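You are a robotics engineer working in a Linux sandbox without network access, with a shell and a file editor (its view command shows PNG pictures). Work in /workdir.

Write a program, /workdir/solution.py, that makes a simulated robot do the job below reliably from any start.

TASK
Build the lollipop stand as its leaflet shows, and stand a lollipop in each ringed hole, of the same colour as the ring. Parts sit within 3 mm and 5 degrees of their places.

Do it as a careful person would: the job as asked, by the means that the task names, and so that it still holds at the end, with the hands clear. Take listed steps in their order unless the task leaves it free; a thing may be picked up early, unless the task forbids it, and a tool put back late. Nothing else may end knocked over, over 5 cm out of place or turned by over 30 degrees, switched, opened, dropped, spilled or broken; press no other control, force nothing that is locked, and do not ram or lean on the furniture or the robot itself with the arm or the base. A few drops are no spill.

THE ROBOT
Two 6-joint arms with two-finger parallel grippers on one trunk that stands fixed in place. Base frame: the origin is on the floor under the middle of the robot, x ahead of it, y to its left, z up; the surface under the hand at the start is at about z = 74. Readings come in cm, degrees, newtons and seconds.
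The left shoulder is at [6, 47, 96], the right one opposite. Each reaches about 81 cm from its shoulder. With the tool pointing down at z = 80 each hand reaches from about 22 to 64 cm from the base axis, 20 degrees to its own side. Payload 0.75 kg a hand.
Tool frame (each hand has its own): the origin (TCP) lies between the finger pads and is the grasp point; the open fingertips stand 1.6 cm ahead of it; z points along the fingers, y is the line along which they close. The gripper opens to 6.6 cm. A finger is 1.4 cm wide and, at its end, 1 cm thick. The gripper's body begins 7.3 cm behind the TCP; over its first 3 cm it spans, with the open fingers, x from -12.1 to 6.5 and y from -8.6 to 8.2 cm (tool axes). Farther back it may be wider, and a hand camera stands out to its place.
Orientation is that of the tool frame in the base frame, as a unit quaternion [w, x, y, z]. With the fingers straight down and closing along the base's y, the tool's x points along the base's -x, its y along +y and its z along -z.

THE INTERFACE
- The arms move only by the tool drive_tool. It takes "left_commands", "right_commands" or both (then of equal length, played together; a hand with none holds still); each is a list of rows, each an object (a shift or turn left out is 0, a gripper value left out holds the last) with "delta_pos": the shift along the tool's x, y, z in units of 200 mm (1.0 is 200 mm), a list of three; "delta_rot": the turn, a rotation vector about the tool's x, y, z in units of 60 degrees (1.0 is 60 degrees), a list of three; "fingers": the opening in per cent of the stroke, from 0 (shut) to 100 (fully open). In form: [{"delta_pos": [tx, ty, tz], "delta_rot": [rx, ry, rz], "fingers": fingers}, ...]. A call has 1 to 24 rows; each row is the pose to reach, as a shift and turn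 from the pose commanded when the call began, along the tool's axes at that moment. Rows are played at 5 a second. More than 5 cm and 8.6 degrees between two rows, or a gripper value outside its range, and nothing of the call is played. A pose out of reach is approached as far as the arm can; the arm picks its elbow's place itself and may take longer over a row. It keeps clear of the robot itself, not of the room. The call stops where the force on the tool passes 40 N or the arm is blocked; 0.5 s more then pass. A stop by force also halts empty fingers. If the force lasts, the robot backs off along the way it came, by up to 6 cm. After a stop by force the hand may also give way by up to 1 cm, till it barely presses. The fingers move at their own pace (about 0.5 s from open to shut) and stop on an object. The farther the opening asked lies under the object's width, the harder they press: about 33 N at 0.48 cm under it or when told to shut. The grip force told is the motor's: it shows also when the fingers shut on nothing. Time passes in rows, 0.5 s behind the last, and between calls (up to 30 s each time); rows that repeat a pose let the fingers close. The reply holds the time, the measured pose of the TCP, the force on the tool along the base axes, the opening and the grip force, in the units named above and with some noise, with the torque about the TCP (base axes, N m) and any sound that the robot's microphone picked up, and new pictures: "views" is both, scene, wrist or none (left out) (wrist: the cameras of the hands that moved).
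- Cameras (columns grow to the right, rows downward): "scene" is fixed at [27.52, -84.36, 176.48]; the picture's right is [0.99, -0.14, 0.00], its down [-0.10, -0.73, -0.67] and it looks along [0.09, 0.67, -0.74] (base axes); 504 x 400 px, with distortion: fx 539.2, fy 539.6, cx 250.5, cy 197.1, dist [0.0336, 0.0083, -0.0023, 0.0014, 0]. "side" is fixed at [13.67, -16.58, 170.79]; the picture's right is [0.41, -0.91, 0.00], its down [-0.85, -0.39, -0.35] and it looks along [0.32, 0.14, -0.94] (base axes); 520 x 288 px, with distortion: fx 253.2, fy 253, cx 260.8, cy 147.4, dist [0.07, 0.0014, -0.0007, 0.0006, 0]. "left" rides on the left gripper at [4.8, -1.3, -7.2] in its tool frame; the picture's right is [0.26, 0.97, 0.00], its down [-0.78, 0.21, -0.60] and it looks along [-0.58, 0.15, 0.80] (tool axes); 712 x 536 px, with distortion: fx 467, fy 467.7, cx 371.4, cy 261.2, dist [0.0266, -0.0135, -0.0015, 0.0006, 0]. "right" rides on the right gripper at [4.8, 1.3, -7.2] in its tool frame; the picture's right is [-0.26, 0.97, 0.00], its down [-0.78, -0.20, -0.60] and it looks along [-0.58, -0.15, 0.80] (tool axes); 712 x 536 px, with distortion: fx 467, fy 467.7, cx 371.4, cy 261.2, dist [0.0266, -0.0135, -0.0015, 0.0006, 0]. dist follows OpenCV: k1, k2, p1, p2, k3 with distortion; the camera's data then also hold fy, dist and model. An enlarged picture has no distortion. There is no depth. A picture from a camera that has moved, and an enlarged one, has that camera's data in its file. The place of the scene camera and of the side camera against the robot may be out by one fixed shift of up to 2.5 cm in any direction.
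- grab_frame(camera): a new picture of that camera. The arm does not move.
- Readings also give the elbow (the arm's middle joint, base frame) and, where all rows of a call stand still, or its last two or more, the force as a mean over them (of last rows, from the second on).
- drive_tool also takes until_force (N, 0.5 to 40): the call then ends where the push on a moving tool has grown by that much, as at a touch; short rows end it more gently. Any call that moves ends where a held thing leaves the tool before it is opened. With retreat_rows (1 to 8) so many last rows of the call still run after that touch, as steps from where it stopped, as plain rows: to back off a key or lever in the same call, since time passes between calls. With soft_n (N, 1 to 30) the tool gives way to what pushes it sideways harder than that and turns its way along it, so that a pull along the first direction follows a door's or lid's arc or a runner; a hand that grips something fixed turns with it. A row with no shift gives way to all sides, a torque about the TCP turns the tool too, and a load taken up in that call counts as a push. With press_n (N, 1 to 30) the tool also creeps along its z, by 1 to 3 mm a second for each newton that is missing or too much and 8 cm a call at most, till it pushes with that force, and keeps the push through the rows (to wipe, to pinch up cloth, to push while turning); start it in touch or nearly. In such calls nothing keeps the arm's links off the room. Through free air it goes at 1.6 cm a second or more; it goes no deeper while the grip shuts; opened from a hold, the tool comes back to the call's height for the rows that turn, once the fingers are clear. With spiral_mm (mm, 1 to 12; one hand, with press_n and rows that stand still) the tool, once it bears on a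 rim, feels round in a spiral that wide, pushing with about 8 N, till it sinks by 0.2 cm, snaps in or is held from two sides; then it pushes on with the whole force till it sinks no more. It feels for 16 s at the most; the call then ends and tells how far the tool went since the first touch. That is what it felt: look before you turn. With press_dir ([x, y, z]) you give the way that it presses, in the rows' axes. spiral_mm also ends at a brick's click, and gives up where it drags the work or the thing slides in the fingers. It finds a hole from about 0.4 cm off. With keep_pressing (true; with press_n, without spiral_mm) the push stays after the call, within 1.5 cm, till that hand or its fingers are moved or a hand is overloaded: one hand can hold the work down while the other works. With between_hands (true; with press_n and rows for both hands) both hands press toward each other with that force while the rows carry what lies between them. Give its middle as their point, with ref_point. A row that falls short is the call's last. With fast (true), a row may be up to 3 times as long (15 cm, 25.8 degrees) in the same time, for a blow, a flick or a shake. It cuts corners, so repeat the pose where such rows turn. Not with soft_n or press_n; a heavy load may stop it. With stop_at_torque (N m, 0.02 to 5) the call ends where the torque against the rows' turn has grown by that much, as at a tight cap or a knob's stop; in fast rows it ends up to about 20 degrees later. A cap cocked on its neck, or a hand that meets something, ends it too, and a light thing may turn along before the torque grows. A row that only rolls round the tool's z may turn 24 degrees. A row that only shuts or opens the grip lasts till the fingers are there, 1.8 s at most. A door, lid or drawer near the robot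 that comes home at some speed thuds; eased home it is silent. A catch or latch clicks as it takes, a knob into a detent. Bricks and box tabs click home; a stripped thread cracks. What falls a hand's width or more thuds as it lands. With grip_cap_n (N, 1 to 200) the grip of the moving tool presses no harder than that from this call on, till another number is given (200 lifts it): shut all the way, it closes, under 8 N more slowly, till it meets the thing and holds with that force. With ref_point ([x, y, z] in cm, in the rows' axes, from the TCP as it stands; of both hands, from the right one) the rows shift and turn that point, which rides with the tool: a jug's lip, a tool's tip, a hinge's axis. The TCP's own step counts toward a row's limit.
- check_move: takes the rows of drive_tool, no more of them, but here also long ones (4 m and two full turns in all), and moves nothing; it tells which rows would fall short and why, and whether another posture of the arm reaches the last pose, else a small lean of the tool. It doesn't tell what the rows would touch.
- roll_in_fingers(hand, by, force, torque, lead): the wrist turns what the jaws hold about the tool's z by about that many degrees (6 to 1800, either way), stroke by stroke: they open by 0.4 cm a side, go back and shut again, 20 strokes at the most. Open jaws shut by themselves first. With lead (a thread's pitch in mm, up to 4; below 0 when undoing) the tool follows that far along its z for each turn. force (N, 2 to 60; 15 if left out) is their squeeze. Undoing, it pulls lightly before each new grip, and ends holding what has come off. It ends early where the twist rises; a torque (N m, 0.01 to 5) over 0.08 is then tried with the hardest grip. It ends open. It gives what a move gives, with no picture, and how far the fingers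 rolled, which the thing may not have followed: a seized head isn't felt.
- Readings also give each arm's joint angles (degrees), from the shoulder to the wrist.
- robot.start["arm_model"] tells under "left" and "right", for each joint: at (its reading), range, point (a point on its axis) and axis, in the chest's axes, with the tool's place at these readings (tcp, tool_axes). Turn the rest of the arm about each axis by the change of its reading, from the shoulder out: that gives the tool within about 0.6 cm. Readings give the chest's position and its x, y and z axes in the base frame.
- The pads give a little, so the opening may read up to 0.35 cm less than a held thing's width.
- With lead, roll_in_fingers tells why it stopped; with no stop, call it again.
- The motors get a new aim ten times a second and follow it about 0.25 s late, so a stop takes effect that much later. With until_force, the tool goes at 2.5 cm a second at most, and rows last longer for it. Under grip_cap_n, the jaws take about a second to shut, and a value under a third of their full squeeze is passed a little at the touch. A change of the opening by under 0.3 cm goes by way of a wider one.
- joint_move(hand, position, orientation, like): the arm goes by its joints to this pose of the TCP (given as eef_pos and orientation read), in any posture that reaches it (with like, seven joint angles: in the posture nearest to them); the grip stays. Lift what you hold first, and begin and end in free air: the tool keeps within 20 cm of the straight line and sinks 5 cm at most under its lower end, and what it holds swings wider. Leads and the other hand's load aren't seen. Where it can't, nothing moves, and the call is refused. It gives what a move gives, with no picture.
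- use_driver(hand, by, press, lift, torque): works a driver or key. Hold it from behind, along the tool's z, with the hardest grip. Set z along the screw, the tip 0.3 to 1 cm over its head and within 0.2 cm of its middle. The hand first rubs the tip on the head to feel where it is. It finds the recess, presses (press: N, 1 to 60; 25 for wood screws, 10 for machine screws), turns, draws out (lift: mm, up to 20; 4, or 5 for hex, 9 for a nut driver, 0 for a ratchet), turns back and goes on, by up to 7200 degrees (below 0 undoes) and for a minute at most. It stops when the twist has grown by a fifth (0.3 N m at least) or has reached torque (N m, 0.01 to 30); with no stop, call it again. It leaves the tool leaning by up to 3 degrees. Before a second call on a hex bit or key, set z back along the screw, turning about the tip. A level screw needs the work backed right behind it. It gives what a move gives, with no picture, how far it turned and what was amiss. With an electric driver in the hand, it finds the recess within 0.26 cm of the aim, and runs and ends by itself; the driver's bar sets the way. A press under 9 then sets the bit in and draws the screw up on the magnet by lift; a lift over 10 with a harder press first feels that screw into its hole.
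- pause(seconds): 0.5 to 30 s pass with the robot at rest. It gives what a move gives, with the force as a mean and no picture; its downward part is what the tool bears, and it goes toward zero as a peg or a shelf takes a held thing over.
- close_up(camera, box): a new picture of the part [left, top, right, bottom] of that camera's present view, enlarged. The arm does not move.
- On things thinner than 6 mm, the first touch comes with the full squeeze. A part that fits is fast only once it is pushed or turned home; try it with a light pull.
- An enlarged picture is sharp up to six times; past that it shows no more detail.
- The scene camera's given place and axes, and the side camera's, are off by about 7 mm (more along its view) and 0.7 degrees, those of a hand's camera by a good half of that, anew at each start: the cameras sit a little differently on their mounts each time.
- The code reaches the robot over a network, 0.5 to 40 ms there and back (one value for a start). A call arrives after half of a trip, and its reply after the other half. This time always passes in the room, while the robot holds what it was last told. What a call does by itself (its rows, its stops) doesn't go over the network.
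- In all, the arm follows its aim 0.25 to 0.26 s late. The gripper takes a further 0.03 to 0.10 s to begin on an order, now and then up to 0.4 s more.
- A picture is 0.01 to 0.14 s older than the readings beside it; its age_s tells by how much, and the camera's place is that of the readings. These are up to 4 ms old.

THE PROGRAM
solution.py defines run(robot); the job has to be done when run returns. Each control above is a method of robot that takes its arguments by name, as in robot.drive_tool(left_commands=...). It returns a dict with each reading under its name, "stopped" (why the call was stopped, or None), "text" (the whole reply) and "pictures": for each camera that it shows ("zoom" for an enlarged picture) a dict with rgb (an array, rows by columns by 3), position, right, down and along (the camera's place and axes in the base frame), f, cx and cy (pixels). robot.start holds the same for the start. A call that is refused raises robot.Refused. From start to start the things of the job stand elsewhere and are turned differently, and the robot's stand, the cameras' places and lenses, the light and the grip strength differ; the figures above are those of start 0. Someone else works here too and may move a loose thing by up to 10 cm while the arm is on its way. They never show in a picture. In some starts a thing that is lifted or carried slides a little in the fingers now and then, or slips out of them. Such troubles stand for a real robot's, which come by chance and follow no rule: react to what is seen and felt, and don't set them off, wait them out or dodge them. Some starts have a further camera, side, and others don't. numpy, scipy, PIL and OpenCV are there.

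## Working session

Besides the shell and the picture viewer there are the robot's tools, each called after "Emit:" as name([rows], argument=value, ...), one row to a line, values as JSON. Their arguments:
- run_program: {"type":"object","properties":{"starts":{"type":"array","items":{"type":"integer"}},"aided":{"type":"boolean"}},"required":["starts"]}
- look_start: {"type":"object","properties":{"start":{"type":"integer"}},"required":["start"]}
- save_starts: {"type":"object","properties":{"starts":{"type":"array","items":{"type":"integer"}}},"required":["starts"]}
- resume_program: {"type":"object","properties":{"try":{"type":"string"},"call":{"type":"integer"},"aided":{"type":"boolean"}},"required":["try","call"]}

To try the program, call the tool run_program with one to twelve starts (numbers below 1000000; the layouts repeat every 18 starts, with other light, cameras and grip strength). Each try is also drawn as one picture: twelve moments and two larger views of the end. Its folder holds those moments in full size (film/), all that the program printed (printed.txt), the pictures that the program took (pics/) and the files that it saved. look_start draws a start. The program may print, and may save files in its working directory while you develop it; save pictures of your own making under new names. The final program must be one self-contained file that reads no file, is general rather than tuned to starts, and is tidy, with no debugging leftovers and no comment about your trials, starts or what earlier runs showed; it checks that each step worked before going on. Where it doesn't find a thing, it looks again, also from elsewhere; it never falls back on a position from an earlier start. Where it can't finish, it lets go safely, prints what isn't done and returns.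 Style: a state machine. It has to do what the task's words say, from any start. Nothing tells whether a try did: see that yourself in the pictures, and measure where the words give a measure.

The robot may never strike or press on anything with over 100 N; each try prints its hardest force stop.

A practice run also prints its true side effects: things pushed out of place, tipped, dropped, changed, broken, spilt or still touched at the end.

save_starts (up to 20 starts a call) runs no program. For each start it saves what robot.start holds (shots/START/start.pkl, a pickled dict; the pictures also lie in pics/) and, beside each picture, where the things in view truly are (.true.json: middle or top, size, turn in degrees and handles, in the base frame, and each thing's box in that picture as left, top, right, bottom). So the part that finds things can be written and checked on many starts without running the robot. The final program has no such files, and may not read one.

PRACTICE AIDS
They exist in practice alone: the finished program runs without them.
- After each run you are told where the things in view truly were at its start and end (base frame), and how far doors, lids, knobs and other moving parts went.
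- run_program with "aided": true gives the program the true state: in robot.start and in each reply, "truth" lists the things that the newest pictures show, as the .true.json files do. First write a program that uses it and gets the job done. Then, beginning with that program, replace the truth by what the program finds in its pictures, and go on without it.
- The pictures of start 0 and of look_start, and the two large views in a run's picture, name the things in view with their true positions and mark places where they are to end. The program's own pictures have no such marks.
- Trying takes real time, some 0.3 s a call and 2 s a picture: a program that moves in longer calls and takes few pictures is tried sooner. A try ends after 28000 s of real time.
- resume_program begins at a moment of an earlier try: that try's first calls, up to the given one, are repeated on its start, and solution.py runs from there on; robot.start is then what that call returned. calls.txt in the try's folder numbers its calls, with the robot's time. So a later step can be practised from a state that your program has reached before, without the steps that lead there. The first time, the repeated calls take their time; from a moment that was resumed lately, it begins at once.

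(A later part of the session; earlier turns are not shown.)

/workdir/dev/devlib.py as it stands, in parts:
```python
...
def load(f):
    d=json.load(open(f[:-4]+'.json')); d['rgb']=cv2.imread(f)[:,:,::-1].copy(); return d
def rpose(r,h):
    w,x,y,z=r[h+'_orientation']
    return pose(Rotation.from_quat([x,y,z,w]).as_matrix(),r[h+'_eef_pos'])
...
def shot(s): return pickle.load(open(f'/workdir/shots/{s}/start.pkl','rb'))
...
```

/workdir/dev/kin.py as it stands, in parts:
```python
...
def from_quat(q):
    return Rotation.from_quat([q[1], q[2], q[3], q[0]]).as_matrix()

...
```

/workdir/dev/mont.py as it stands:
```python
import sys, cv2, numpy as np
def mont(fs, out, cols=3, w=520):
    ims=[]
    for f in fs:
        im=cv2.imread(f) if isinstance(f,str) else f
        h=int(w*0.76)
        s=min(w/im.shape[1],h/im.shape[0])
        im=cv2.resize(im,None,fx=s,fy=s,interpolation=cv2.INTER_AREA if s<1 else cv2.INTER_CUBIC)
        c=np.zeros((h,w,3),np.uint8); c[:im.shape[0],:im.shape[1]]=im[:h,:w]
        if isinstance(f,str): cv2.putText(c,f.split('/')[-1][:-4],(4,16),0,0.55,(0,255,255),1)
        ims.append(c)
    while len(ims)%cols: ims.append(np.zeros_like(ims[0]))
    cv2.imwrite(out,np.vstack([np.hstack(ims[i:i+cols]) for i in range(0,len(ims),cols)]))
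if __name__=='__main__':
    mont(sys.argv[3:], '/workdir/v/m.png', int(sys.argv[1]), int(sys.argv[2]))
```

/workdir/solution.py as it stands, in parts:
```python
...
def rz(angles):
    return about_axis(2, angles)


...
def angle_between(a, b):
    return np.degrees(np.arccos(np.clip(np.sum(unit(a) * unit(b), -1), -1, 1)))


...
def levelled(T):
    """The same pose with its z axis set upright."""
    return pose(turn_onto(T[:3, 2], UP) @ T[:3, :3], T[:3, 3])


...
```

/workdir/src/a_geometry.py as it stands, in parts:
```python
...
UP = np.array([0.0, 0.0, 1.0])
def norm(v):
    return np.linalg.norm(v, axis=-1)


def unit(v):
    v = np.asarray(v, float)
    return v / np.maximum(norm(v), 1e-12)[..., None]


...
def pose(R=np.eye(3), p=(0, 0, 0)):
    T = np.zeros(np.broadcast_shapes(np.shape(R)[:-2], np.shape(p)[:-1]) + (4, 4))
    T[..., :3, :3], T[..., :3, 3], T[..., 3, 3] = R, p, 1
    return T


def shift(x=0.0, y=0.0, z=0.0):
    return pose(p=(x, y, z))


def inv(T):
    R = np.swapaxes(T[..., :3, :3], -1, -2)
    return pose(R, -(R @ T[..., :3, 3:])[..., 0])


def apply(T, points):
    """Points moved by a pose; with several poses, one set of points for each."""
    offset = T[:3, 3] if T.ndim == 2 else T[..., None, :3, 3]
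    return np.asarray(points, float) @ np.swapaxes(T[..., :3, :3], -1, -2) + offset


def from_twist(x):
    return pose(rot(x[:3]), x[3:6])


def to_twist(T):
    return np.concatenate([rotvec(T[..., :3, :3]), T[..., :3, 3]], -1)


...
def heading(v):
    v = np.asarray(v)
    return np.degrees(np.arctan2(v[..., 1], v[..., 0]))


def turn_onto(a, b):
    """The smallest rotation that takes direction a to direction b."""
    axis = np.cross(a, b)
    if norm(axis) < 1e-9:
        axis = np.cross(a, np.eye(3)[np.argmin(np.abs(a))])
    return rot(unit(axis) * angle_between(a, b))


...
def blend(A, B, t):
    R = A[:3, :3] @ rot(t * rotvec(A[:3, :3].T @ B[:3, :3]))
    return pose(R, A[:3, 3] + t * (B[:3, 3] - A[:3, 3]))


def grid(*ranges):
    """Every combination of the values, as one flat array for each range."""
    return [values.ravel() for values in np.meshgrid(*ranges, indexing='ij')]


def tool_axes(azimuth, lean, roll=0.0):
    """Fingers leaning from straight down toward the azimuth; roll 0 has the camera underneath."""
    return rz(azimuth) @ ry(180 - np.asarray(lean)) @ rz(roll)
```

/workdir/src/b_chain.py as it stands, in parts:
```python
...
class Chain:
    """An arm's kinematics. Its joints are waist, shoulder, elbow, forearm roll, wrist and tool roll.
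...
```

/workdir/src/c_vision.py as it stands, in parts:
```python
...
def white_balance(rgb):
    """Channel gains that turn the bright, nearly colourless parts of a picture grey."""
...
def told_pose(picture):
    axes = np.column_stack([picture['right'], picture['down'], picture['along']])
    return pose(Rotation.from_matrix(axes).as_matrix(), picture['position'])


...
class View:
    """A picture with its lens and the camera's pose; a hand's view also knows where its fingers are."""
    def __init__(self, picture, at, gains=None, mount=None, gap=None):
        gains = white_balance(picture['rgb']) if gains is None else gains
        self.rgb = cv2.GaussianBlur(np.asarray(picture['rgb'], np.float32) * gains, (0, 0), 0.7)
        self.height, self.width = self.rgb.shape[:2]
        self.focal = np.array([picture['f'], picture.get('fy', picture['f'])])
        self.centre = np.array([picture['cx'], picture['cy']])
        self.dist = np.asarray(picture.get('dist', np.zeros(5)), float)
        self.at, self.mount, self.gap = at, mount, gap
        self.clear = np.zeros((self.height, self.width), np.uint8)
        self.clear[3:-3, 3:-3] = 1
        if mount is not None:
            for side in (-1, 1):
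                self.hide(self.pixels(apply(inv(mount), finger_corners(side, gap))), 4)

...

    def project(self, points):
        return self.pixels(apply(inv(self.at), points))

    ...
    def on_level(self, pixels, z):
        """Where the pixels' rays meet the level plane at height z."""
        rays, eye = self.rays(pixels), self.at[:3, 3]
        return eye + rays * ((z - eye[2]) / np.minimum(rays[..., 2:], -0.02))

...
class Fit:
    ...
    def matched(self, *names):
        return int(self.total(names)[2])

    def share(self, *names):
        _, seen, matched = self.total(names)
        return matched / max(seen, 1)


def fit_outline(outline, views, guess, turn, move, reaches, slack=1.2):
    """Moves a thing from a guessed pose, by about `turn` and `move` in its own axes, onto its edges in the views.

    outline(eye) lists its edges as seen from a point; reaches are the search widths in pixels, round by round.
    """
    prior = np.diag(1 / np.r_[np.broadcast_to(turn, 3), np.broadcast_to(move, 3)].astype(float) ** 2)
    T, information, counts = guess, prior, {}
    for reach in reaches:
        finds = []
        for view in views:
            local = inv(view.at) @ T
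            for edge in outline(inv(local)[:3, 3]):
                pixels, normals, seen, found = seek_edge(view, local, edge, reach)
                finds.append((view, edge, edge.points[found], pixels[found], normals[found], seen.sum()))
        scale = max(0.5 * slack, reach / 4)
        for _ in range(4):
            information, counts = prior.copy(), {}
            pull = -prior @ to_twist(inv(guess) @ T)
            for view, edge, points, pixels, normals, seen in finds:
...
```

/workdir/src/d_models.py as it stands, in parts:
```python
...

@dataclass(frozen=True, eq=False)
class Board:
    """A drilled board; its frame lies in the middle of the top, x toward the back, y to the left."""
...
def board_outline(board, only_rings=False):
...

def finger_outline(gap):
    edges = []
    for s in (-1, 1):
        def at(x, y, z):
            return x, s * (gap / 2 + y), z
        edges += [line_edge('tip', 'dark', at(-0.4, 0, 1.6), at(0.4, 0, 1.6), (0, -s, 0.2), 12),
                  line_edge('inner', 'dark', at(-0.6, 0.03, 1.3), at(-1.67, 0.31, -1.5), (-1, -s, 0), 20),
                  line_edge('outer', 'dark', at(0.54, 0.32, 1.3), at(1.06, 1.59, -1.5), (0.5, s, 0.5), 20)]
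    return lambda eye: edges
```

Emit:
run_program(starts=[3])

```text
start 3: the program crashed; ended at 20 s after 10 calls; force stops 0; side effects: none; picture: runs/009_start3/film.png
truly, at the start (base frame, cm): stand post middle [44.5, -22.7, 79.5], turned -105.0 degrees; stand post middle [42.7, -29.5, 79.5], turned -105.0 degrees; stand shelf middle [29.3, -3.5, 74.9], turned -90.0 degrees; lollipop sign middle [52.5, -28.5, 80.7], turned -105.0 degrees; purple lollipop middle [51.9, 8.7, 74.9], turned -78.0 degrees; blue lollipop middle [28.5, 11.7, 74.9], turned 60.0 degrees; pink lollipop middle [47.4, 25.9, 74.9], turned 111.0 degrees; red lollipop middle [38.4, 21.3, 78.8], turned -176.0 degrees; yellow lollipop middle [37.9, 26.6, 74.9], turned -95.0 degrees; green lollipop middle [54.3, 0.6, 74.9], turned -53.0 degrees; orange lollipop middle [30.3, -22.4, 74.9], turned 117.0 degrees; brown lollipop middle [38.4, 14.7, 78.8], turned -129.0 degrees; lollipop holder middle [41.8, 18.0, 75.0], turned -90.0 degrees; stand base middle [41.8, -3.5, 75.3], turned -90.0 degrees; folded orange t-shirt middle [42.0, 44.5, 77.1], turned -89.0 degrees; parts holder middle [47.9, -27.3, 75.0], turned -105.0 degrees
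truly, at the end (base frame, cm): stand post middle [44.5, -22.7, 79.5], turned -105.0 degrees; stand post middle [42.7, -29.5, 79.5], turned -105.0 degrees; stand shelf middle [29.3, -3.5, 74.9], turned -90.0 degrees; lollipop sign middle [52.5, -28.5, 80.7], turned -105.0 degrees; purple lollipop middle [51.9, 8.7, 74.9], turned -78.0 degrees; blue lollipop middle [28.5, 11.7, 74.9], turned 60.0 degrees; pink lollipop middle [47.4, 25.9, 74.9], turned 111.0 degrees; red lollipop middle [38.4, 21.3, 78.8], turned -176.0 degrees; yellow lollipop middle [37.9, 26.6, 74.9], turned -95.0 degrees; green lollipop middle [54.3, 0.6, 74.9], turned -53.0 degrees; orange lollipop middle [30.3, -22.4, 74.9], turned 117.0 degrees; brown lollipop middle [38.4, 14.7, 78.8], turned -129.0 degrees; stand base middle [41.8, -3.5, 75.3], turned -90.0 degrees; lollipop leaflet middle [68.2, -3.5, 87.3], turned -90.0 degrees; lollipop holder middle [41.8, 18.0, 75.0], turned -90.0 degrees; green toffee middle [33.5, -42.5, 75.2], turned -89.0 degrees
[-64.67  36.29  64.8   58.45  62.81  94.34]
 profile (1, 1, 1, 0.6, 0.3, 0.1, 0) (1, 1, 1, 0.6, 0.3, 0.1, 0)
    err [0.32 0.18 0.58] dq [ 0.31 -0.18 -0.63  0.02  0.35  0.62] bias [0. 0. 0. 0. 0. 0.]
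    err [-0.08 -0.06 -0.09] dq [-0.06  0.11 -0.18 -0.34  0.11 -0.08] bias [-0.31  0.18  0.63 -0.02 -0.35 -0.62]
    err [-0.02  0.04  0.16] dq [-0.04 -0.3   0.41  0.41 -0.2  -0.24] bias [-0.25  0.07  0.8   0.32 -0.46 -0.54]
    err [-0.04 -0.14 -0.08] dq [-0.11  0.32 -0.43 -0.06  0.19  0.21] bias [-0.21  0.37  0.39 -0.08 -0.25 -0.3 ]
    err [0.05 0.01 0.01] dq [ 0.06  0.1  -0.27 -0.22  0.15  0.07] bias [-0.11  0.05  0.82 -0.02 -0.45 -0.51]
    err [ 0.04  0.05 -0.06] dq [ 0.11 -0.2   0.46  0.08 -0.47 -0.44] bias [-0.17 -0.05  1.09  0.2  -0.6  -0.57]
 profile (1, 1, 1, 0.8, 0.6, 0.4, 0.2, 0) (1, 1, 0.6, 0.2, 0, 0, 0, 0)
Traceback (most recent call last):
  File "solution.py", line 234, in run
    for dz in (0,0,0,0,-1.5,-1.5): b=peck(L,shift(z=dz)@T,b,prof,extra)
                                     ~~~~^^^^^^^^^^^^^^^^^^^^^^^^^^^^^^
  File "solution.py", line 223, in peck
    A.play([g+bias+up*a+ex*b for a,b in zip(prof,extra)])
    ~~~~~~^^^^^^^^^^^^^^^^^^^^^^^^^^^^^^^^^^^^^^^^^^^^^^^
  File "solution.py", line 191, in play
    r=s.robot.drive_tool(**{s.h+'_commands':[{'delta_pos':(d[3:]/20).tolist(),'delta_rot':(d[:3]/60).tolist()} for d in D]},**kw)
Refused: row 1 steps farther than a row can; nothing moved
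```

```bash
cd /workdir; cut -c1-200 runs/009_start3/printed.txt | head -48
```

```text
[-64.67  36.29  64.8   58.45  62.81  94.34]
 profile (1, 1, 1, 0.6, 0.3, 0.1, 0) (1, 1, 1, 0.6, 0.3, 0.1, 0)
    err [0.32 0.18 0.58] dq [ 0.31 -0.18 -0.63  0.02  0.35  0.62] bias [0. 0. 0. 0. 0. 0.]
    err [-0.08 -0.06 -0.09] dq [-0.06  0.11 -0.18 -0.34  0.11 -0.08] bias [-0.31  0.18  0.63 -0.02 -0.35 -0.62]
    err [-0.02  0.04  0.16] dq [-0.04 -0.3   0.41  0.41 -0.2  -0.24] bias [-0.25  0.07  0.8   0.32 -0.46 -0.54]
    err [-0.04 -0.14 -0.08] dq [-0.11  0.32 -0.43 -0.06  0.19  0.21] bias [-0.21  0.37  0.39 -0.08 -0.25 -0.3 ]
    err [0.05 0.01 0.01] dq [ 0.06  0.1  -0.27 -0.22  0.15  0.07] bias [-0.11  0.05  0.82 -0.02 -0.45 -0.51]
    err [ 0.04  0.05 -0.06] dq [ 0.11 -0.2   0.46  0.08 -0.47 -0.44] bias [-0.17 -0.05  1.09  0.2  -0.6  -0.57]
 profile (1, 1, 1, 0.8, 0.6, 0.4, 0.2, 0) (1, 1, 0.6, 0.2, 0, 0, 0, 0)
Traceback (most recent call last):
  File "solution.py", line 234, in run
    for dz in (0,0,0,0,-1.5,-1.5): b=peck(L,shift(z=dz)@T,b,prof,extra)
                                     ~~~~^^^^^^^^^^^^^^^^^^^^^^^^^^^^^^
  File "solution.py", line 223, in peck
    A.play([g+bias+up*a+ex*b for a,b in zip(prof,extra)])
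    ~~~~~~^^^^^^^^^^^^^^^^^^^^^^^^^^^^^^^^^^^^^^^^^^^^^^^
  File "solution.py", line 191, in play
    r=s.robot.drive_tool(**{s.h+'_commands':[{'delta_pos':(d[3:]/20).tolist(),'delta_rot':(d[:3]/60).tolist()} for d in D]},**kw)
Refused: row 1 steps farther than a row can; nothing moved
```

```bash
cd /workdir; git init -q . 2>/dev/null; printf 'runs/\nshots/\nv/\npics/\nstart0/\n*.pkl\n__pycache__/\n' > .gitignore
git mv src/c_vision.py src/d_vision.py 2>/dev/null || mv src/c_vision.py src/d_vision.py; mv src/d_models.py src/e_parts.py
cat > src/c_solids.py <<'EOF'


# ---------------------------------------------------------------- keeping clear

@dataclass
class Solid:
    """A box with rounded edges: all points within `radius` of the box of these half sizes."""
    frame: np.ndarray
    half: tuple
    radius: float = 0.0

    def distance(self, points):
        return norm(np.maximum(np.abs(apply(inv(self.frame), points)) - self.half, 0)) - self.radius


def block(frame, xs, ys, zs, radius=0.0):
    low, high = np.array([xs, ys, zs], float).T
    return Solid(frame @ pose(p=(low + high) / 2), (high - low) / 2, radius)


def ball(centre, radius):
    return Solid(pose(p=centre), (0, 0, 0), radius)


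def clearance(centres, radii, solids):
    """The least gap between sets of spheres (..., n, 3) and the solids."""
    points = centres.reshape(-1, 3)
    gaps = np.full(len(points), 50.0)
    for solid in solids:
        gaps = np.minimum(gaps, solid.distance(points))
    return np.min(gaps.reshape(centres.shape[:-1]) - radii, -1)


def hand_spheres(gap):
    """Spheres (x, y, z, radius) that fill a gripper in its tool frame."""
    finger = ((1.1, 0.25, 0.5), (0.3, 0.6, 0.55), (-0.7, 0.8, 0.7), (-1.9, 1.05, 0.9), (-3.3, 1.35, 1.15),
              (-5.0, 1.75, 1.35), (-6.6, 1.75, 1.35))
    pairs = list(itertools.product((-1, 1), repeat=2))
    spheres = [(sx * x, sy * (gap / 2 + r), z, r) for z, x, r in finger for sx, sy in pairs]
    spheres += [(sx * 1.5, sy * y, -8.8, 2.2) for y in (1.2, 3.6, 5.4, 7.0) for sx, sy in pairs]
    spheres += [(x, y, z, 2.4) for x, z in ((-10.3, -10.6), (-8.0, -11.5), (-5.5, -12.0)) for y in (-1.3, 1.3)]
    spheres += [(5.2, -1.4, -7.8, 2.2), (5.2, 1.4, -7.8, 2.2), (-1.2, 0, -13, 4.6), (0, 0, -17, 4), (0, 0, -21, 4)]
    return np.array(spheres)
EOF
cat > src/f_arm.py <<'EOF'


# ---------------------------------------------------------------- an arm

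FULL_GAP = 6.6
# joint travel that surely gets a joint through its friction, and how far a moving joint trails its command
JOINT_SLACK = np.array([0.8, 1.4, 1.2, 1.0, 0.9, 1.0])
JOINT_TRAIL = np.array([0.22, 0.5, 0.5, 0.25, 0.35, 0.45])
JOINT_SAG = np.array([0.0, 0.35, -0.1, 0.0, 0.0, 0.0])
# how far the joints' zeros, the arm's mounting and the camera's mounting may be out
ERROR_SPREAD = np.r_[[3.0] * 6, 0.4, 0.4, 0.01, [0.4] * 3, [0.4] * 3, [0.4] * 3]


class Setback(Exception):
    """A step did not work."""


class Arm:
    """One arm with its gripper and camera. Joint angles are as read; poses are the calibrated, true ones."""

    def __init__(self, robot, name):
        start = robot.start
        self.robot, self.name = robot, name
        self.side = 1 if name == 'left' else -1
        self.geometry = start['arm_model'][name], np.array(start['chest position'])
        self.nominal = Chain(*self.geometry)
        self.take(start)
        self.command, self.in_step = self.read, True
        self.told_camera = inv(self.nominal.tool(self.read)) @ told_pose(self.picture)
        self.calibrate(np.zeros(len(ERROR_SPREAD)))
        self.gains = white_balance(self.picture['rgb'])
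        self.trail = np.zeros((2, 6))
        self.load = np.zeros((0, 4))

    def calibrate(self, errors):
        self.errors = errors
        self.chain = Chain(*self.geometry, errors[:12])
        self.camera = from_twist(errors[12:]) @ self.told_camera

    def take(self, reply):
        w, x, y, z = reply[self.name + '_orientation']
        told = pose(Rotation.from_quat([x, y, z, w]).as_matrix(), reply[self.name + '_eef_pos'])
        self.read = self.nominal.joints(told)
        self.gap = reply[self.name + '_finger_gap']
        self.picture = reply['pictures'].get(self.name) if reply.get('pictures') else None

    @property
    def tool(self):
        return self.chain.tool(self.read)

    def view(self):
        if self.picture is None:
            self.take(self.robot.grab_frame(camera=self.name))
        view = View(self.picture, self.tool @ self.camera, self.gains, self.camera, self.gap)
        view.arm, view.joints = self.name, self.read
        return view

    # -- what it can reach

    def strain(self, q):
        """How awkward a posture is: 0 at ease, infinite beyond what the arm does well."""
        room = np.minimum(q - self.chain.low, self.chain.high - q).min(-1)
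        elbow, wrist = q[..., 2] - self.chain.bend, q[..., 4]
        margins = np.stack([(room - 5) / 15, (elbow - 20) / 35, (wrist - 12) / 20, (108 - wrist) / 15], -1)
        strain = np.sum(np.maximum(1 - margins, 0) ** 2, -1)
        return np.where(np.all(margins > 0, -1), strain, np.inf)

    def spheres(self, q, gap=None, load=None):
        """Centres and radii of spheres that fill the arm and what it holds."""
        elbow, wrist, T = self.chain.links(q)
        hand = np.vstack([hand_spheres(self.gap if gap is None else gap), self.load if load is None else load])
        links = [wrist + t * (elbow - wrist) for t in (0.2, 0.4, 0.6, 0.8, 1.0)]
        links += [elbow + t * (self.chain.shoulder - elbow) for t in (0.2, 0.4)]
        centres = np.concatenate([apply(T, hand[:, :3]), np.stack(links, -2)], -2)
        return centres, np.r_[hand[:, 3], [4.5] * len(links)]

    def solids(self):
        """The arm as an obstacle to the other one."""
        elbow, wrist, T = self.chain.links(self.read)
        solids = [block(T, (-0.5, 0.5), (-self.gap / 2, self.gap / 2), (-6, 0), 2.5),
                  block(T, (-2, 5), (-7, 7), (-9, -8), 3), block(T, (-10, 0), (-1, 1), (-12, -10), 3.5)]
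        for a, b in ((apply(T, (0, 0, -13)), wrist), (wrist, elbow), (elbow, self.chain.shoulder)):
            solids.append(block(pose(turn_onto(UP, unit(b - a)), a), (0, 0), (0, 0), (0, norm(b - a)), 5.5))
        return solids + [ball(apply(T, sphere[:3]), sphere[3]) for sphere in self.load]

    def rate(self, poses, solids, gap=None, load=None):
        """Joint angles, strain and clearance for tool poses."""
        q = self.chain.joints(poses)
        strain = self.strain(q)
        room = np.full(strain.shape, -np.inf)
        within = np.isfinite(strain)
        if within.any():
            room[within] = clearance(*self.spheres(q[within], gap, load), solids)
        return q, strain, room

    # -- moving

    def divide(self, path, step=4.2, turn=7.5):
        """The joint path after its first point, cut into pieces short enough for a row."""
        pieces = []
        for a, b in zip(path, path[1:]):
            count = 1
            while True:
                T = self.nominal.tool(np.linspace(a, b, count + 1))
                twists = to_twist(inv(T[:-1]) @ T[1:])
                excess = max(norm(twists[:, :3]).max() / turn, norm(twists[:, 3:]).max() / step,
                             np.abs(b - a).max() / count / 12)
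                if excess <= 1:
                    break
                count = math.ceil(count * excess)
            pieces.extend(np.linspace(a, b, count + 1)[1:])
        return np.array(pieces)

    def play(self, path, gap=None, look=False, **options):
        """Commands the joints along a path; a stop on the way is a setback."""
        steps = self.divide([self.command, *path])
        for first in range(0, len(steps), 24):
            part = steps[first:first + 24]
            twists = to_twist(inv(self.nominal.tool(self.command)) @ self.nominal.tool(part))
            rows = [{'delta_pos': (x[3:] / 20).tolist(), 'delta_rot': (x[:3] / 60).tolist()} for x in twists]
            if gap is not None:
                rows[0]['fingers'] = float(np.clip(100 * gap / FULL_GAP, 0, 100))
            views = 'wrist' if look and first + 24 >= len(steps) else 'none'
            reply = self.robot.drive_tool(**{self.name + '_commands': rows}, views=views, **options)
            self.take(reply)
            self.command = part[-1]
            if reply['stopped'] or np.abs(self.command - self.read).max() > 12:
                self.command, self.in_step = self.read, False
                raise Setback(f"the {self.name} arm stopped: {reply['stopped'] or 'it fell short'}")

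    def set_gap(self, gap, **options):
        self.play([self.command] * 2, gap, **options)

    def get_in_step(self):
        """After a stop the commanded pose is uncertain; a joint move sets it to the measured one."""
        T = self.nominal.tool(self.read)
        x, y, z, w = Rotation.from_matrix(T[:3, :3]).as_quat()
        self.take(self.robot.joint_move(hand=self.name, position=T[:3, 3].tolist(), orientation=[w, x, y, z]))
        self.command, self.in_step = self.read, True

    def route(self, goal, solids, gap):
        """A joint path to the goal that keeps clear of the solids, lifting the hand on the way where needed."""
        def is_clear(path):
            q = np.vstack([path[0], self.divide(path, 2.0, 6.0)])
            centres, radii = self.spheres(q, gap)
            room = clearance(centres, radii, solids)
            way = np.r_[0, np.cumsum(norm(np.diff(centres[:, 0], axis=0)))]
            needed = np.minimum(np.minimum(room[0] + 0.15 * way, room[-1] + 0.15 * (way[-1] - way)) - 0.4, 2.5)
            within = np.all((q[1:] > self.chain.low + 2) & (q[1:] < self.chain.high - 2))
            return within and np.all(room > needed) and q[1:, 4].min() > 8

        def lifted(q, height):
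            raised = self.chain.joints(shift(z=height) @ self.chain.tool(q))
            near = np.isfinite(self.strain(raised)) and np.abs(raised - q).max() < 60
            return raised if near else q + height * np.array([0, -1.3, 0.4, 0, 0, 0])

        start, chance = self.command, np.random.default_rng(0)
        if is_clear([start, goal]):
            return [goal]
        for a, b in sorted(itertools.product((0, 4, 9, 16, 25), repeat=2), key=sum)[1:]:
            path = [start, lifted(start, a), lifted(goal, b), goal]
            if is_clear(path):
                return path[1:]
        for _ in range(150):
            a, b = lifted(start, chance.uniform(0, 20)), lifted(goal, chance.uniform(0, 20))
            middle = (a + b) / 2 + chance.normal([0, -20, 10, 0, 0, 0], [15, 12, 15, 20, 10, 30])
            if is_clear([start, a, middle, b, goal]):
                return [a, middle, b, goal]
        raise Setback(f'the {self.name} arm has no clear way')

    def travel(self, goal, solids, gap=None, look=False):
        """Goes to a posture through free air, easing off at the end."""
        wider = max(self.gap, gap or 0)
        path = [q - JOINT_SAG for q in self.route(goal, solids, wider)]
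        steps = self.divide([self.command, *path])
        last = steps[-1] - (steps[-2] if len(steps) > 1 else self.command)
        self.play([*steps[:-1], *(steps[-1] - last * share for share in (0.35, 0.1, 0))], gap, look)
        if not self.in_step:
            self.get_in_step()

    def joints(self, T):
        q = self.chain.joints(T)
        if not np.all((q > self.chain.low + 1) & (q < self.chain.high - 1)) or q[..., 4].min() < 6:
            raise Setback(f'a pose is out of the reach of the {self.name} arm')
        return q

    def slide(self, T, step=1.0, **options):
        """Moves the tool along a straight line; the joints' friction is allowed for, but nothing is corrected."""
        count = max(2, math.ceil(norm(T[:3, 3] - self.tool[:3, 3]) / step))
        q = self.joints(np.array([blend(self.tool, T, t) for t in np.linspace(0, 1, count + 1)]))
        if np.abs(np.diff(q, axis=0)).max() > 40:
            raise Setback(f'the wrist of the {self.name} arm would flip')
        lead = JOINT_TRAIL * np.clip((q[-1] - q[0]) / 0.5, -1, 1) - JOINT_SAG
        self.play([*(q[1:] + lead), q[-1] + lead], **options)

    def arrive(self, T, back, learn=0.7, **options):
        """Comes onto a pose from a little way back with every joint in motion, and learns how they trail."""
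        goal = self.joints(T)
        way = self.joints(pose(p=back) @ T) - goal
        side = (way > -0.05).astype(int), np.arange(6)
        sense = 2 * side[0] - 1
        end = goal - sense * JOINT_TRAIL - JOINT_SAG + self.trail[side]
        self.play([end + (way + sense * JOINT_SLACK) * share for share in (1, 1, 1, 0.6, 0.3, 0.1, 0)], **options)
        self.trail[side] = np.clip(self.trail[side] + learn * (goal - self.read), -1.5, 1.5)

    def viewpoints(self, target, distance, leans, rolls=(0, 180)):
        """Tool poses from which the camera looks at the target."""
        ahead = heading(target - self.chain.shoulder)
        R = tool_axes(*grid(ahead + np.arange(-75, 76, 15), leans, rolls))
        sight = self.camera[:3, :3] @ unit([0, -0.12, 1])
        return pose(R, target - R @ (self.camera[:3, 3] + distance * sight))
EOF
python3 - <<'EOF'
import re
s=open('/workdir/src/e_parts.py').read()
s=s[:s.index('def finger_outline')].rstrip()+'\n'
open('/workdir/src/e_parts.py','w').write(s)
EOF
cd dev; python3 -c "
from devlib import *
ims=[]
for s in range(18):
    S=shot(s)
    ims.append(np.hstack([cv2.resize(S['pictures'][h]['rgb'][::-1,::-1,::-1],(236,178),interpolation=cv2.INTER_AREA) for h in ('left','right')]))
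cv2.imwrite('../v/m.png',np.vstack([np.hstack(ims[i:i+3]) for i in range(0,18,3)]))
for s in range(18): S=shot(s); print(s,S['left_eef_pos'],S['right_eef_pos'],'side' in S['pictures'])
"
```

```text
0 [36.63, 20.1, 104.46] [27.28, -9.5, 107.68] True
1 [31.91, 15.31, 103.68] [32.86, -12.9, 101.95] True
2 [35.73, 21.65, 102.22] [27.6, -8.52, 106.71] True
3 [38.28, 16.46, 95.57] [32.13, -14.74, 102.2] True
4 [35.15, 22.78, 106.78] [34.27, -8.07, 100.52] True
5 [41.72, 34.34, 100.14] [28.64, -2.71, 103.6] True
6 [44.61, 37.36, 101.41] [34.96, -3.25, 95.43] True
7 [34.69, 23.27, 102.68] [34.84, -5.02, 101.86] True
8 [32.98, 12.81, 104.4] [37.39, -18.6, 102.08] True
9 [37.02, 26.71, 99.09] [34.22, -8.32, 101.9] True
10 [27.3, 9.65, 107.12] [32.35, -14.16, 104.42] True
11 [36.92, 19.61, 103.11] [32.97, -12.67, 101.56] True
12 [36.85, 27.29, 103.84] [34.97, -2.68, 95.37] True
13 [36.62, 20.15, 100.5] [32.63, -13.56, 105.82] True
14 [31.86, 15.37, 105.83] [36.89, -19.63, 100.77] True
15 [30.94, 17.21, 106.79] [33.48, -11.17, 103.42] True
16 [42.18, 24.67, 98.95] [33.02, -12.39, 99.21] True
17 [26.01, 12.82, 107.72] [32.29, -14.43, 105.38] True
```

View /workdir/v/m.png

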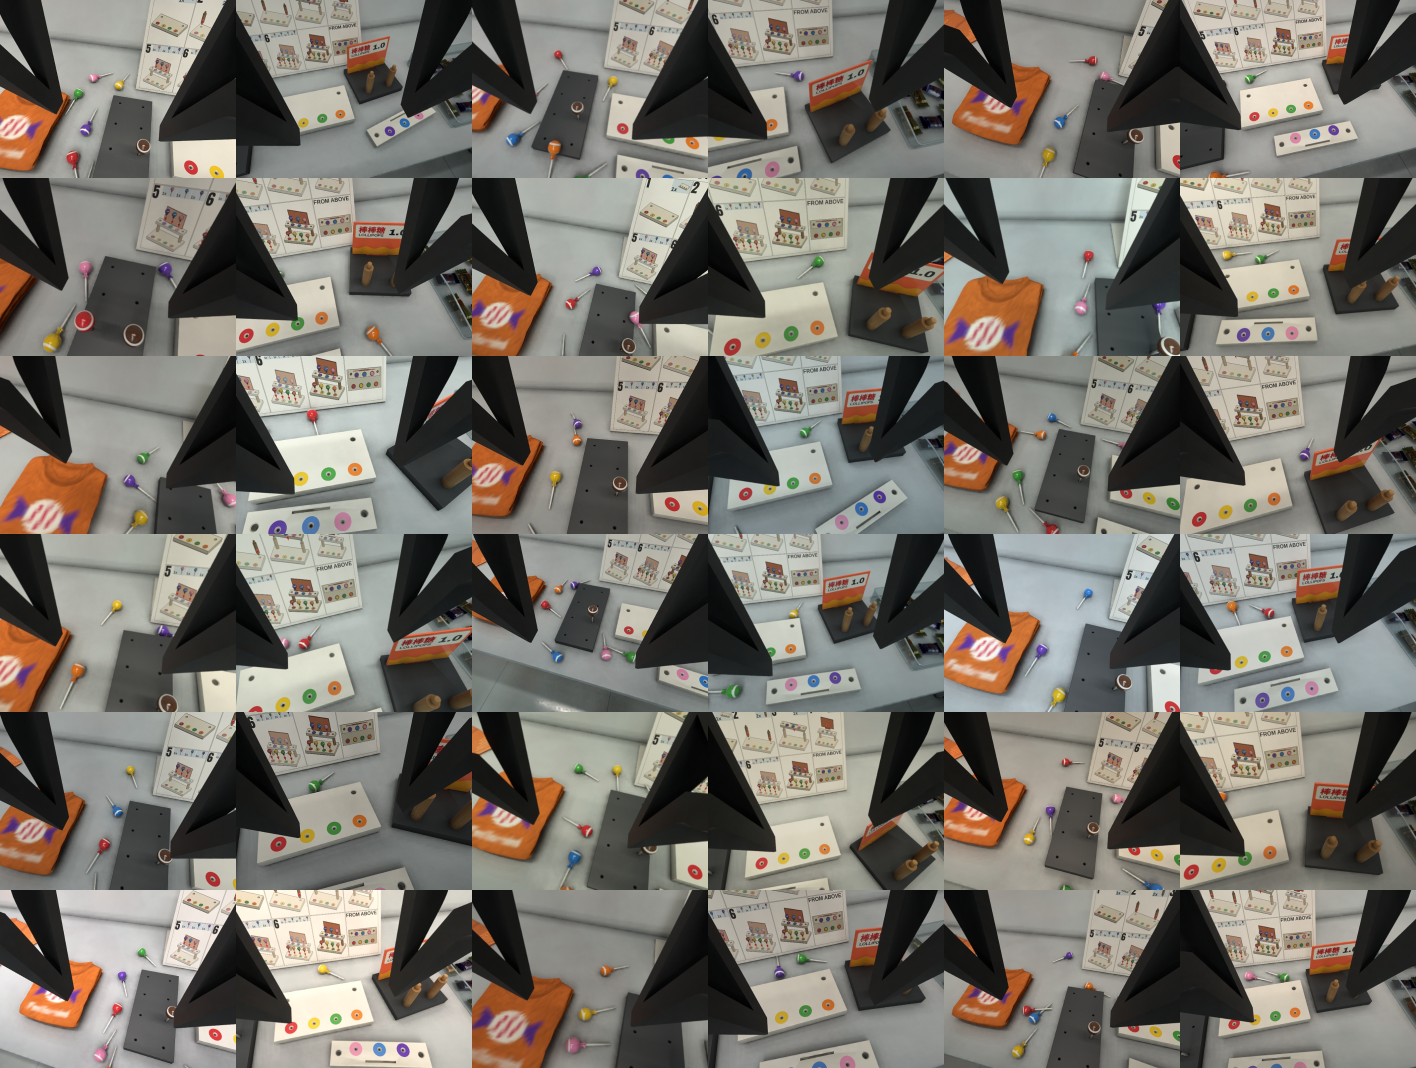

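```bash
cd /workdir; df -h . | tail -1; du -sh runs
cat > src/g_finding.py <<'EOF'


# ---------------------------------------------------------------- finding things

def patches(view, colour, least=25):
    """The convex outline of each patch of a colour, in pixels."""
    mask = cv2.morphologyEx(view.mask(colour), cv2.MORPH_OPEN, np.ones((2, 2), np.uint8))
    contours = cv2.findContours(mask, cv2.RETR_EXTERNAL, cv2.CHAIN_APPROX_SIMPLE)[0]
    return [cv2.convexHull(c)[:, 0].astype(float) for c in contours if cv2.contourArea(c) >= least]


def find_board(board, view, level):
    """Finds a board by its rings, given the rough height of its top. The camera's pose may be well out."""
    spots = {}
    for colour in board.rings:
        circles = [cv2.minEnclosingCircle(view.on_level(outline, level)[:, :2].astype(np.float32))
                   for outline in patches(view, colour)]
        spots[colour] = [complex(*centre) for centre, radius in circles if 0.7 < radius / RING_RADIUS < 1.4]
    rings = {colour: complex(*xy) for colour, xy in board.rings.items()}
    guesses = {}
    for a, b in itertools.combinations(rings, 2):
        for p, q in itertools.product(spots[a], spots[b]):
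            turn = (q - p) / (rings[b] - rings[a])
            if 0.8 < abs(turn) < 1.25:
                origin = p - turn * rings[a]
                hits = tuple((c, s) for c in rings for s in spots[c] if abs(origin + turn * rings[c] - s) < 1)
                guesses[hits] = pose(rz(np.angle(turn, deg=True)), (origin.real, origin.imag, level))
    fits = []
    for hits in sorted(guesses, key=len, reverse=True)[:3]:
        points = [(*board.rings[colour], 0) for colour, _ in hits]
        pixels = view.project([(spot.real, spot.imag, level) for _, spot in hits])

        def misses(x):
            return np.r_[(view.project(apply(guesses[hits] @ from_twist(x), points)) - pixels).ravel(), x / 2]
        guess = guesses[hits] @ from_twist(least_squares(misses, np.zeros(6)).x)
        fits.append(fit_outline(board_outline(board), [view], guess, 5, 2, (20, 12, 6, 3, 2)))
        if is_board(board, fits[-1]):
            return fits[-1]
    return None


def is_board(board, fit):
    return (fit.matched(*board.rings) > 50 and fit.share(*board.rings) > 0.55
            and fit.matched('rim') > 25 and fit.share('rim') > 0.45)


def calibrate(arms, sightings, base):
    """Fits the arms' errors and the base's pose to views of the base; returns it and each view's misfit."""
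    count = len(ERROR_SPREAD)
    groups = []
    for arm in arms:
        own = [(view, fit) for view, fit in sightings if view.arm == arm.name]
        spreads = [np.linalg.inv(fit.information) + np.diag([0.15] * 3 + [0.03] * 3) ** 2 for _, fit in own]
        groups.append((np.array([view.joints for view, _ in own]).reshape(-1, 6),
                       np.array([view.local(fit.pose) for view, fit in own]).reshape(-1, 4, 4),
                       np.array([np.linalg.inv(np.linalg.cholesky(s)) for s in spreads]).reshape(-1, 6, 6)))

    def placed(x):
        return base @ pose(rz(x[-1]), x[-4:-1])

    def misfits(x):
        rows = []
        for i, (arm, (q, seen, weights)) in enumerate(zip(arms, groups)):
            arm.calibrate(x[i * count:(i + 1) * count] * ERROR_SPREAD)
            if len(q):
                twists = to_twist(inv(arm.chain.tool(q) @ arm.camera @ seen) @ placed(x))
                rows.append((weights @ twists[..., None])[..., 0])
        return np.vstack(rows)

    def residuals(x):
        misses = misfits(x).ravel()
        return np.r_[misses / (1 + (misses / 3) ** 2) ** 0.25, x[:-4], (placed(x)[2, 3] - TABLE - BASE.size[2]) / 0.3]

    x = least_squares(residuals, np.r_[np.concatenate([arm.errors / ERROR_SPREAD for arm in arms]), [0] * 4]).x
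    return placed(x), np.sqrt(np.mean(misfits(x) ** 2, 1))
EOF
python3 - <<'EOF'
s=open('/workdir/src/d_vision.py').read()
s=s.replace("""        self.at, self.mount, self.gap = at, mount, gap
""","""        self.at, self.mount, self.gap = at, mount, gap
        self.arm = self.joints = None
""")
s=s.replace("""    def project(self, points):
""","""    def local(self, T):
        return inv(self.at) @ T

    def project(self, points):
""")
s=s.replace("local = inv(view.at) @ T","local = view.local(T)")
open('/workdir/src/d_vision.py','w').write(s)
s=open('/workdir/src/e_parts.py').read()
s=s.replace("@dataclass(frozen=True, eq=False)\nclass Board","TABLE = 74.0\n\n\n@dataclass(frozen=True, eq=False)\nclass Board")
open('/workdir/src/e_parts.py','w').write(s)
EOF
cat > src/k_job.py <<'EOF'


# ---------------------------------------------------------------- the job

WORLD = np.eye(4)
ROBOT_BODY = block(WORLD, (-30, 18), (-60, 60), (0, 83.5))


def table_top(height):
    return block(WORLD, (10, 120), (-100, 100), (0, TABLE + height))


def spread_out(postures, costs, count, taken):
    """Picks postures that are at ease and differ as much as they can, in a short order."""
    scale = np.array([25, 15, 20, 50, 25, 90])
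    chosen = []
    for _ in range(count):
        distance = np.min([norm((postures - q) / scale) for q in [taken, *chosen]], 0)
        chosen.append(postures[np.argmax(distance - costs)])
    ordered = [taken]
    while chosen:
        ordered.append(chosen.pop(np.argmin([np.abs(q - ordered[-1]).max() for q in chosen])))
    return ordered[1:]


class Job:
    def __init__(self, robot):
        self.robot = robot
        self.arms = [Arm(robot, 'right'), Arm(robot, 'left')]
        self.base = None
        self.views = []
        self.surveyed = False

    def other(self, arm):
        return self.arms[arm is self.arms[0]]

    def scenery(self):
        if self.base is None:
            return [ROBOT_BODY, table_top(16), block(WORLD, (50, 120), (-100, 100), (0, TABLE + 30))]
        return [ROBOT_BODY, table_top(14.5), block(self.base, (14, 60), (-100, 100), (-3, 26))]

    def obstacles(self, arm):
        return self.scenery() + self.other(arm).solids()

    def park(self, arm):
        goal = arm.chain.joints(pose(tool_axes(0, 30, 0), (38, arm.side * 50, TABLE + 32)))
        goal[3:] = 0, 60, np.clip(arm.read[5], -120, 120)
        if np.abs(goal - arm.read)[:3].max() > 8:
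            arm.travel(goal, self.obstacles(arm))

    def sight_postures(self, arm, target, distances, leans, rolls=(0, 180), steepest=50):
        poses = np.concatenate([arm.viewpoints(target, d, leans, rolls) for d in distances])
        slant = angle_between((poses @ arm.camera)[:, :3, 3] - target, UP)
        q, strain, room = arm.rate(poses, self.obstacles(arm))
        good = (room > 2) & (slant < steepest)
        return q[good], strain[good], slant[good]

    def look_at(self, arm, target, distances, slant_weight=0.04):
        q, strain, slant = self.sight_postures(arm, target, distances, np.arange(-15, 76, 10))
        if not len(q):
            raise Setback(f'the {arm.name} camera has no view of {np.round(target)}')
        costs = strain + slant_weight * slant + np.abs(q - arm.read).max(1) / 120
        arm.travel(q[np.argmin(costs)], self.obstacles(arm), look=True)
        return arm.view()

    # -- states

    def find_base(self):
        def views():
            yield from (arm.view() for arm in self.arms)
            for x, y in ((45, 0), (45, -20), (45, 20), (32, 0), (58, 0)):
                arm = self.arms[y > 0]
                self.park(self.other(arm))
                yield self.look_at(arm, np.array([x, y, TABLE]), (40, 46))
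        for view in views():
            fit = find_board(BASE, view, TABLE + BASE.size[2])
            if fit:
                self.base = levelled(fit.pose)
                return self.calibrate_arms
        raise Setback('the base is not to be seen')

    def calibrate_arms(self):
        sightings = []
        for arm in self.arms:
            self.park(self.other(arm))
            middle = apply(self.base, (-1.5, 0, 0))
            q, strain, _ = self.sight_postures(arm, middle, (24, 30), np.arange(-10, 71, 10), range(-135, 181, 45), 40)
            for goal in spread_out(q, 0.7 * strain, 8, arm.read):
                arm.travel(goal, self.obstacles(arm), look=True)
                view = arm.view()
                self.views.append(view)
                fit = find_board(BASE, view, self.base[2, 3])
                if fit:
                    sightings.append((view, fit))
            self.base, misfit = calibrate(self.arms, sightings, self.base)
            print(arm.name, misfit, arm.errors, self.base[:3, 3], heading(self.base[:3, 0]))
            for x, y in ((-10, 4), (-8, 24), (8, 30), (14, 20), (10, 5)):
                self.views.append(self.look_at(arm, apply(self.base, (x, arm.side * y, -2.6)), (32, 38)))
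        for view in self.views:
            arm = self.arms[view.arm == 'left']
            view.at = arm.chain.tool(view.joints) @ arm.camera
        return None


def run(robot):
    state = Job(robot).find_base
    while state:
        state = state()
EOF
cat > dev/hook.py <<'EOF'


# ================================================================ development hook
import pickle, time, traceback, os, sys
np.set_printoptions(precision=2, suppress=True, linewidth=220)
DEV = dict(calls=0, pics={}, views=[], log=[], t0=time.time(), last=None)
class Tap:
    def __init__(self, robot):
        self._robot = robot; self.Refused = robot.Refused; self.start = robot.start
        self._note(self.start)
    def _note(self, r):
        DEV['last'] = r
        if r.get('truth'): DEV['truth'] = r['truth']
        for c, p in (r.get('pictures') or {}).items():
            p['id'] = (c, DEV['pics'].get(c, 0)); DEV['pics'][c] = p['id'][1] + 1
    def __getattr__(self, name):
        f = getattr(self._robot, name)
        def call(**kw):
            r = f(**kw); DEV['calls'] += 1; self._note(r)
            DEV['log'].append((DEV['calls'], name, kw, {k: v for k, v in r.items() if k not in ('pictures', 'text')}))
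            return r
        return call
_view_init = View.__init__
def _init(self, picture, at, gains=None, mount=None, gap=None):
    _view_init(self, picture, at, gains, mount, gap)
    self.id, self.gains, self.call = picture.get('id'), gains, DEV['calls']
    DEV['views'].append(self)
    for v in DEV['views'][:-60]:
        if not getattr(v, 'kept', 0) and sys.getrefcount(v) < 5: v.rgb = v.clear = v.tint = None
View.__init__ = _init
def _dump():
    pickle.dump([dict(id=v.id, at=v.at, gains=v.gains, mount=v.mount, gap=v.gap, arm=v.arm, joints=v.joints, call=v.call) for v in DEV['views']], open('views.pkl', 'wb'))
    pickle.dump(DEV['log'], open('log.pkl', 'wb'))
_run = run
def run(robot):
    try:
        (dev_run if 'dev_run' in globals() else _run)(Tap(robot))
    finally:
        _dump(); print('real %.0f s, cpu %.0f s' % (time.time() - DEV['t0'], time.process_time()))
EOF
cat > dev/build.sh <<'EOF'
#!/bin/sh
# usage: build.sh [final | extra files]
cd /workdir
if [ "$1" = final ]; then cat src/*.py > solution.py; else cat src/*.py dev/hook.py "$@" > solution.py; fi
python3 -m py_compile solution.py
EOF
chmod +x dev/build.sh; cat >> dev/devlib.py <<'EOF'
def run_views(run):
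    run=glob.glob(f'/workdir/runs/{run}*')[0]; out=[]
    for d in pickle.load(open(run+'/views.pkl','rb')):
        d['file']=sorted(glob.glob(f"{run}/pics/*_{d['id'][0]}.png"))[d['id'][1]]; out.append(d)
    return out
def open_view(d):
    v=View(load(d['file']),d['at'],d['gains'],d['mount'],d['gap']); v.arm,v.joints,v.file,v.call=d['arm'],d['joints'],d['file'],d['call']; return v
EOF
cd dev; python3 -c "
from devlib import *
for s in range(18):
    S=shot(s); o=[]
    for h in ('right','left'):
        p=S['pictures'][h]; v=View(p,told_pose(p),None,inv(rpose(S,h))@told_pose(p),6.6); t=time.time(); F=find_board(BASE,v,76.6)
        o.append(F and (F.pose[:3,3],round(F.share('rim'),2),F.matched('rim'),round(F.share(*BASE.rings),2),F.matched(*BASE.rings),round(time.time()-t,2)))
    print(s,o)
" | sed 's/np.float64//g'; ./build.sh
```

```text
/dev/vda        252G  1.6G   80G   2% /
181M	runs
0 [(array([46.02, -4.33, 76.55]), (0.84), 82, (0.98), 106, 0.21), None]
1 [None, (array([47.15,  2.2 , 76.27]), (1.0), 76, (0.79), 80, 0.13)]
2 [(array([ 47.09, -10.52,  76.51]), (0.99), 127, (1.0), 144, 0.22), None]
3 [(array([43.27, -3.61, 76.36]), (0.79), 59, (0.97), 139, 0.14), None]
4 [(array([41.57, -1.49, 77.37]), (0.75), 64, (1.0), 139, 0.14), None]
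5 [(array([45.5 ,  0.44, 76.94]), (0.9), 86, (1.0), 108, 0.14), None]
6 [(array([47.37,  0.16, 76.58]), (0.96), 93, (0.99), 96, 0.23), None]
7 [(array([48.67,  0.59, 76.49]), (0.97), 94, (0.93), 110, 0.15), None]
8 [(array([47.36, -9.27, 75.54]), (0.9), 78, (1.0), 144, 0.16), (array([48.25, -7.9 , 75.67]), (0.97), 30, (0.99), 89, 0.23)]
9 [(array([41.37,  0.58, 76.24]), (0.83), 57, (1.0), 112, 0.15), None]
10 [(array([50.97, -3.18, 76.75]), (1.0), 58, (1.0), 52, 0.31), None]
11 [(array([47.54, -7.09, 77.01]), (1.0), 95, (0.99), 104, 0.24), None]
12 [(array([47.12, -0.02, 76.4 ]), (0.99), 100, (0.98), 121, 0.2), None]
13 [(array([44.16, -9.9 , 75.06]), (0.96), 107, (1.0), 144, 0.24), None]
14 [(array([46.99, -9.62, 76.24]), (0.82), 64, (0.96), 138, 0.21), (array([47.79, -7.53, 76.02]), (0.96), 27, (0.96), 75, 0.17)]
15 [(array([46.75, -8.85, 76.36]), (1.0), 106, (1.0), 137, 0.13), None]
16 [(array([46.4 , -9.53, 76.17]), (0.95), 96, (0.89), 108, 0.13), None]
17 [(array([ 47.47, -11.1 ,  76.08]), (0.98), 100, (0.92), 121, 0.13), (array([ 43.07, -10.39,  76.33]), (0.93), 26, (0.97), 62, 0.12)]
```

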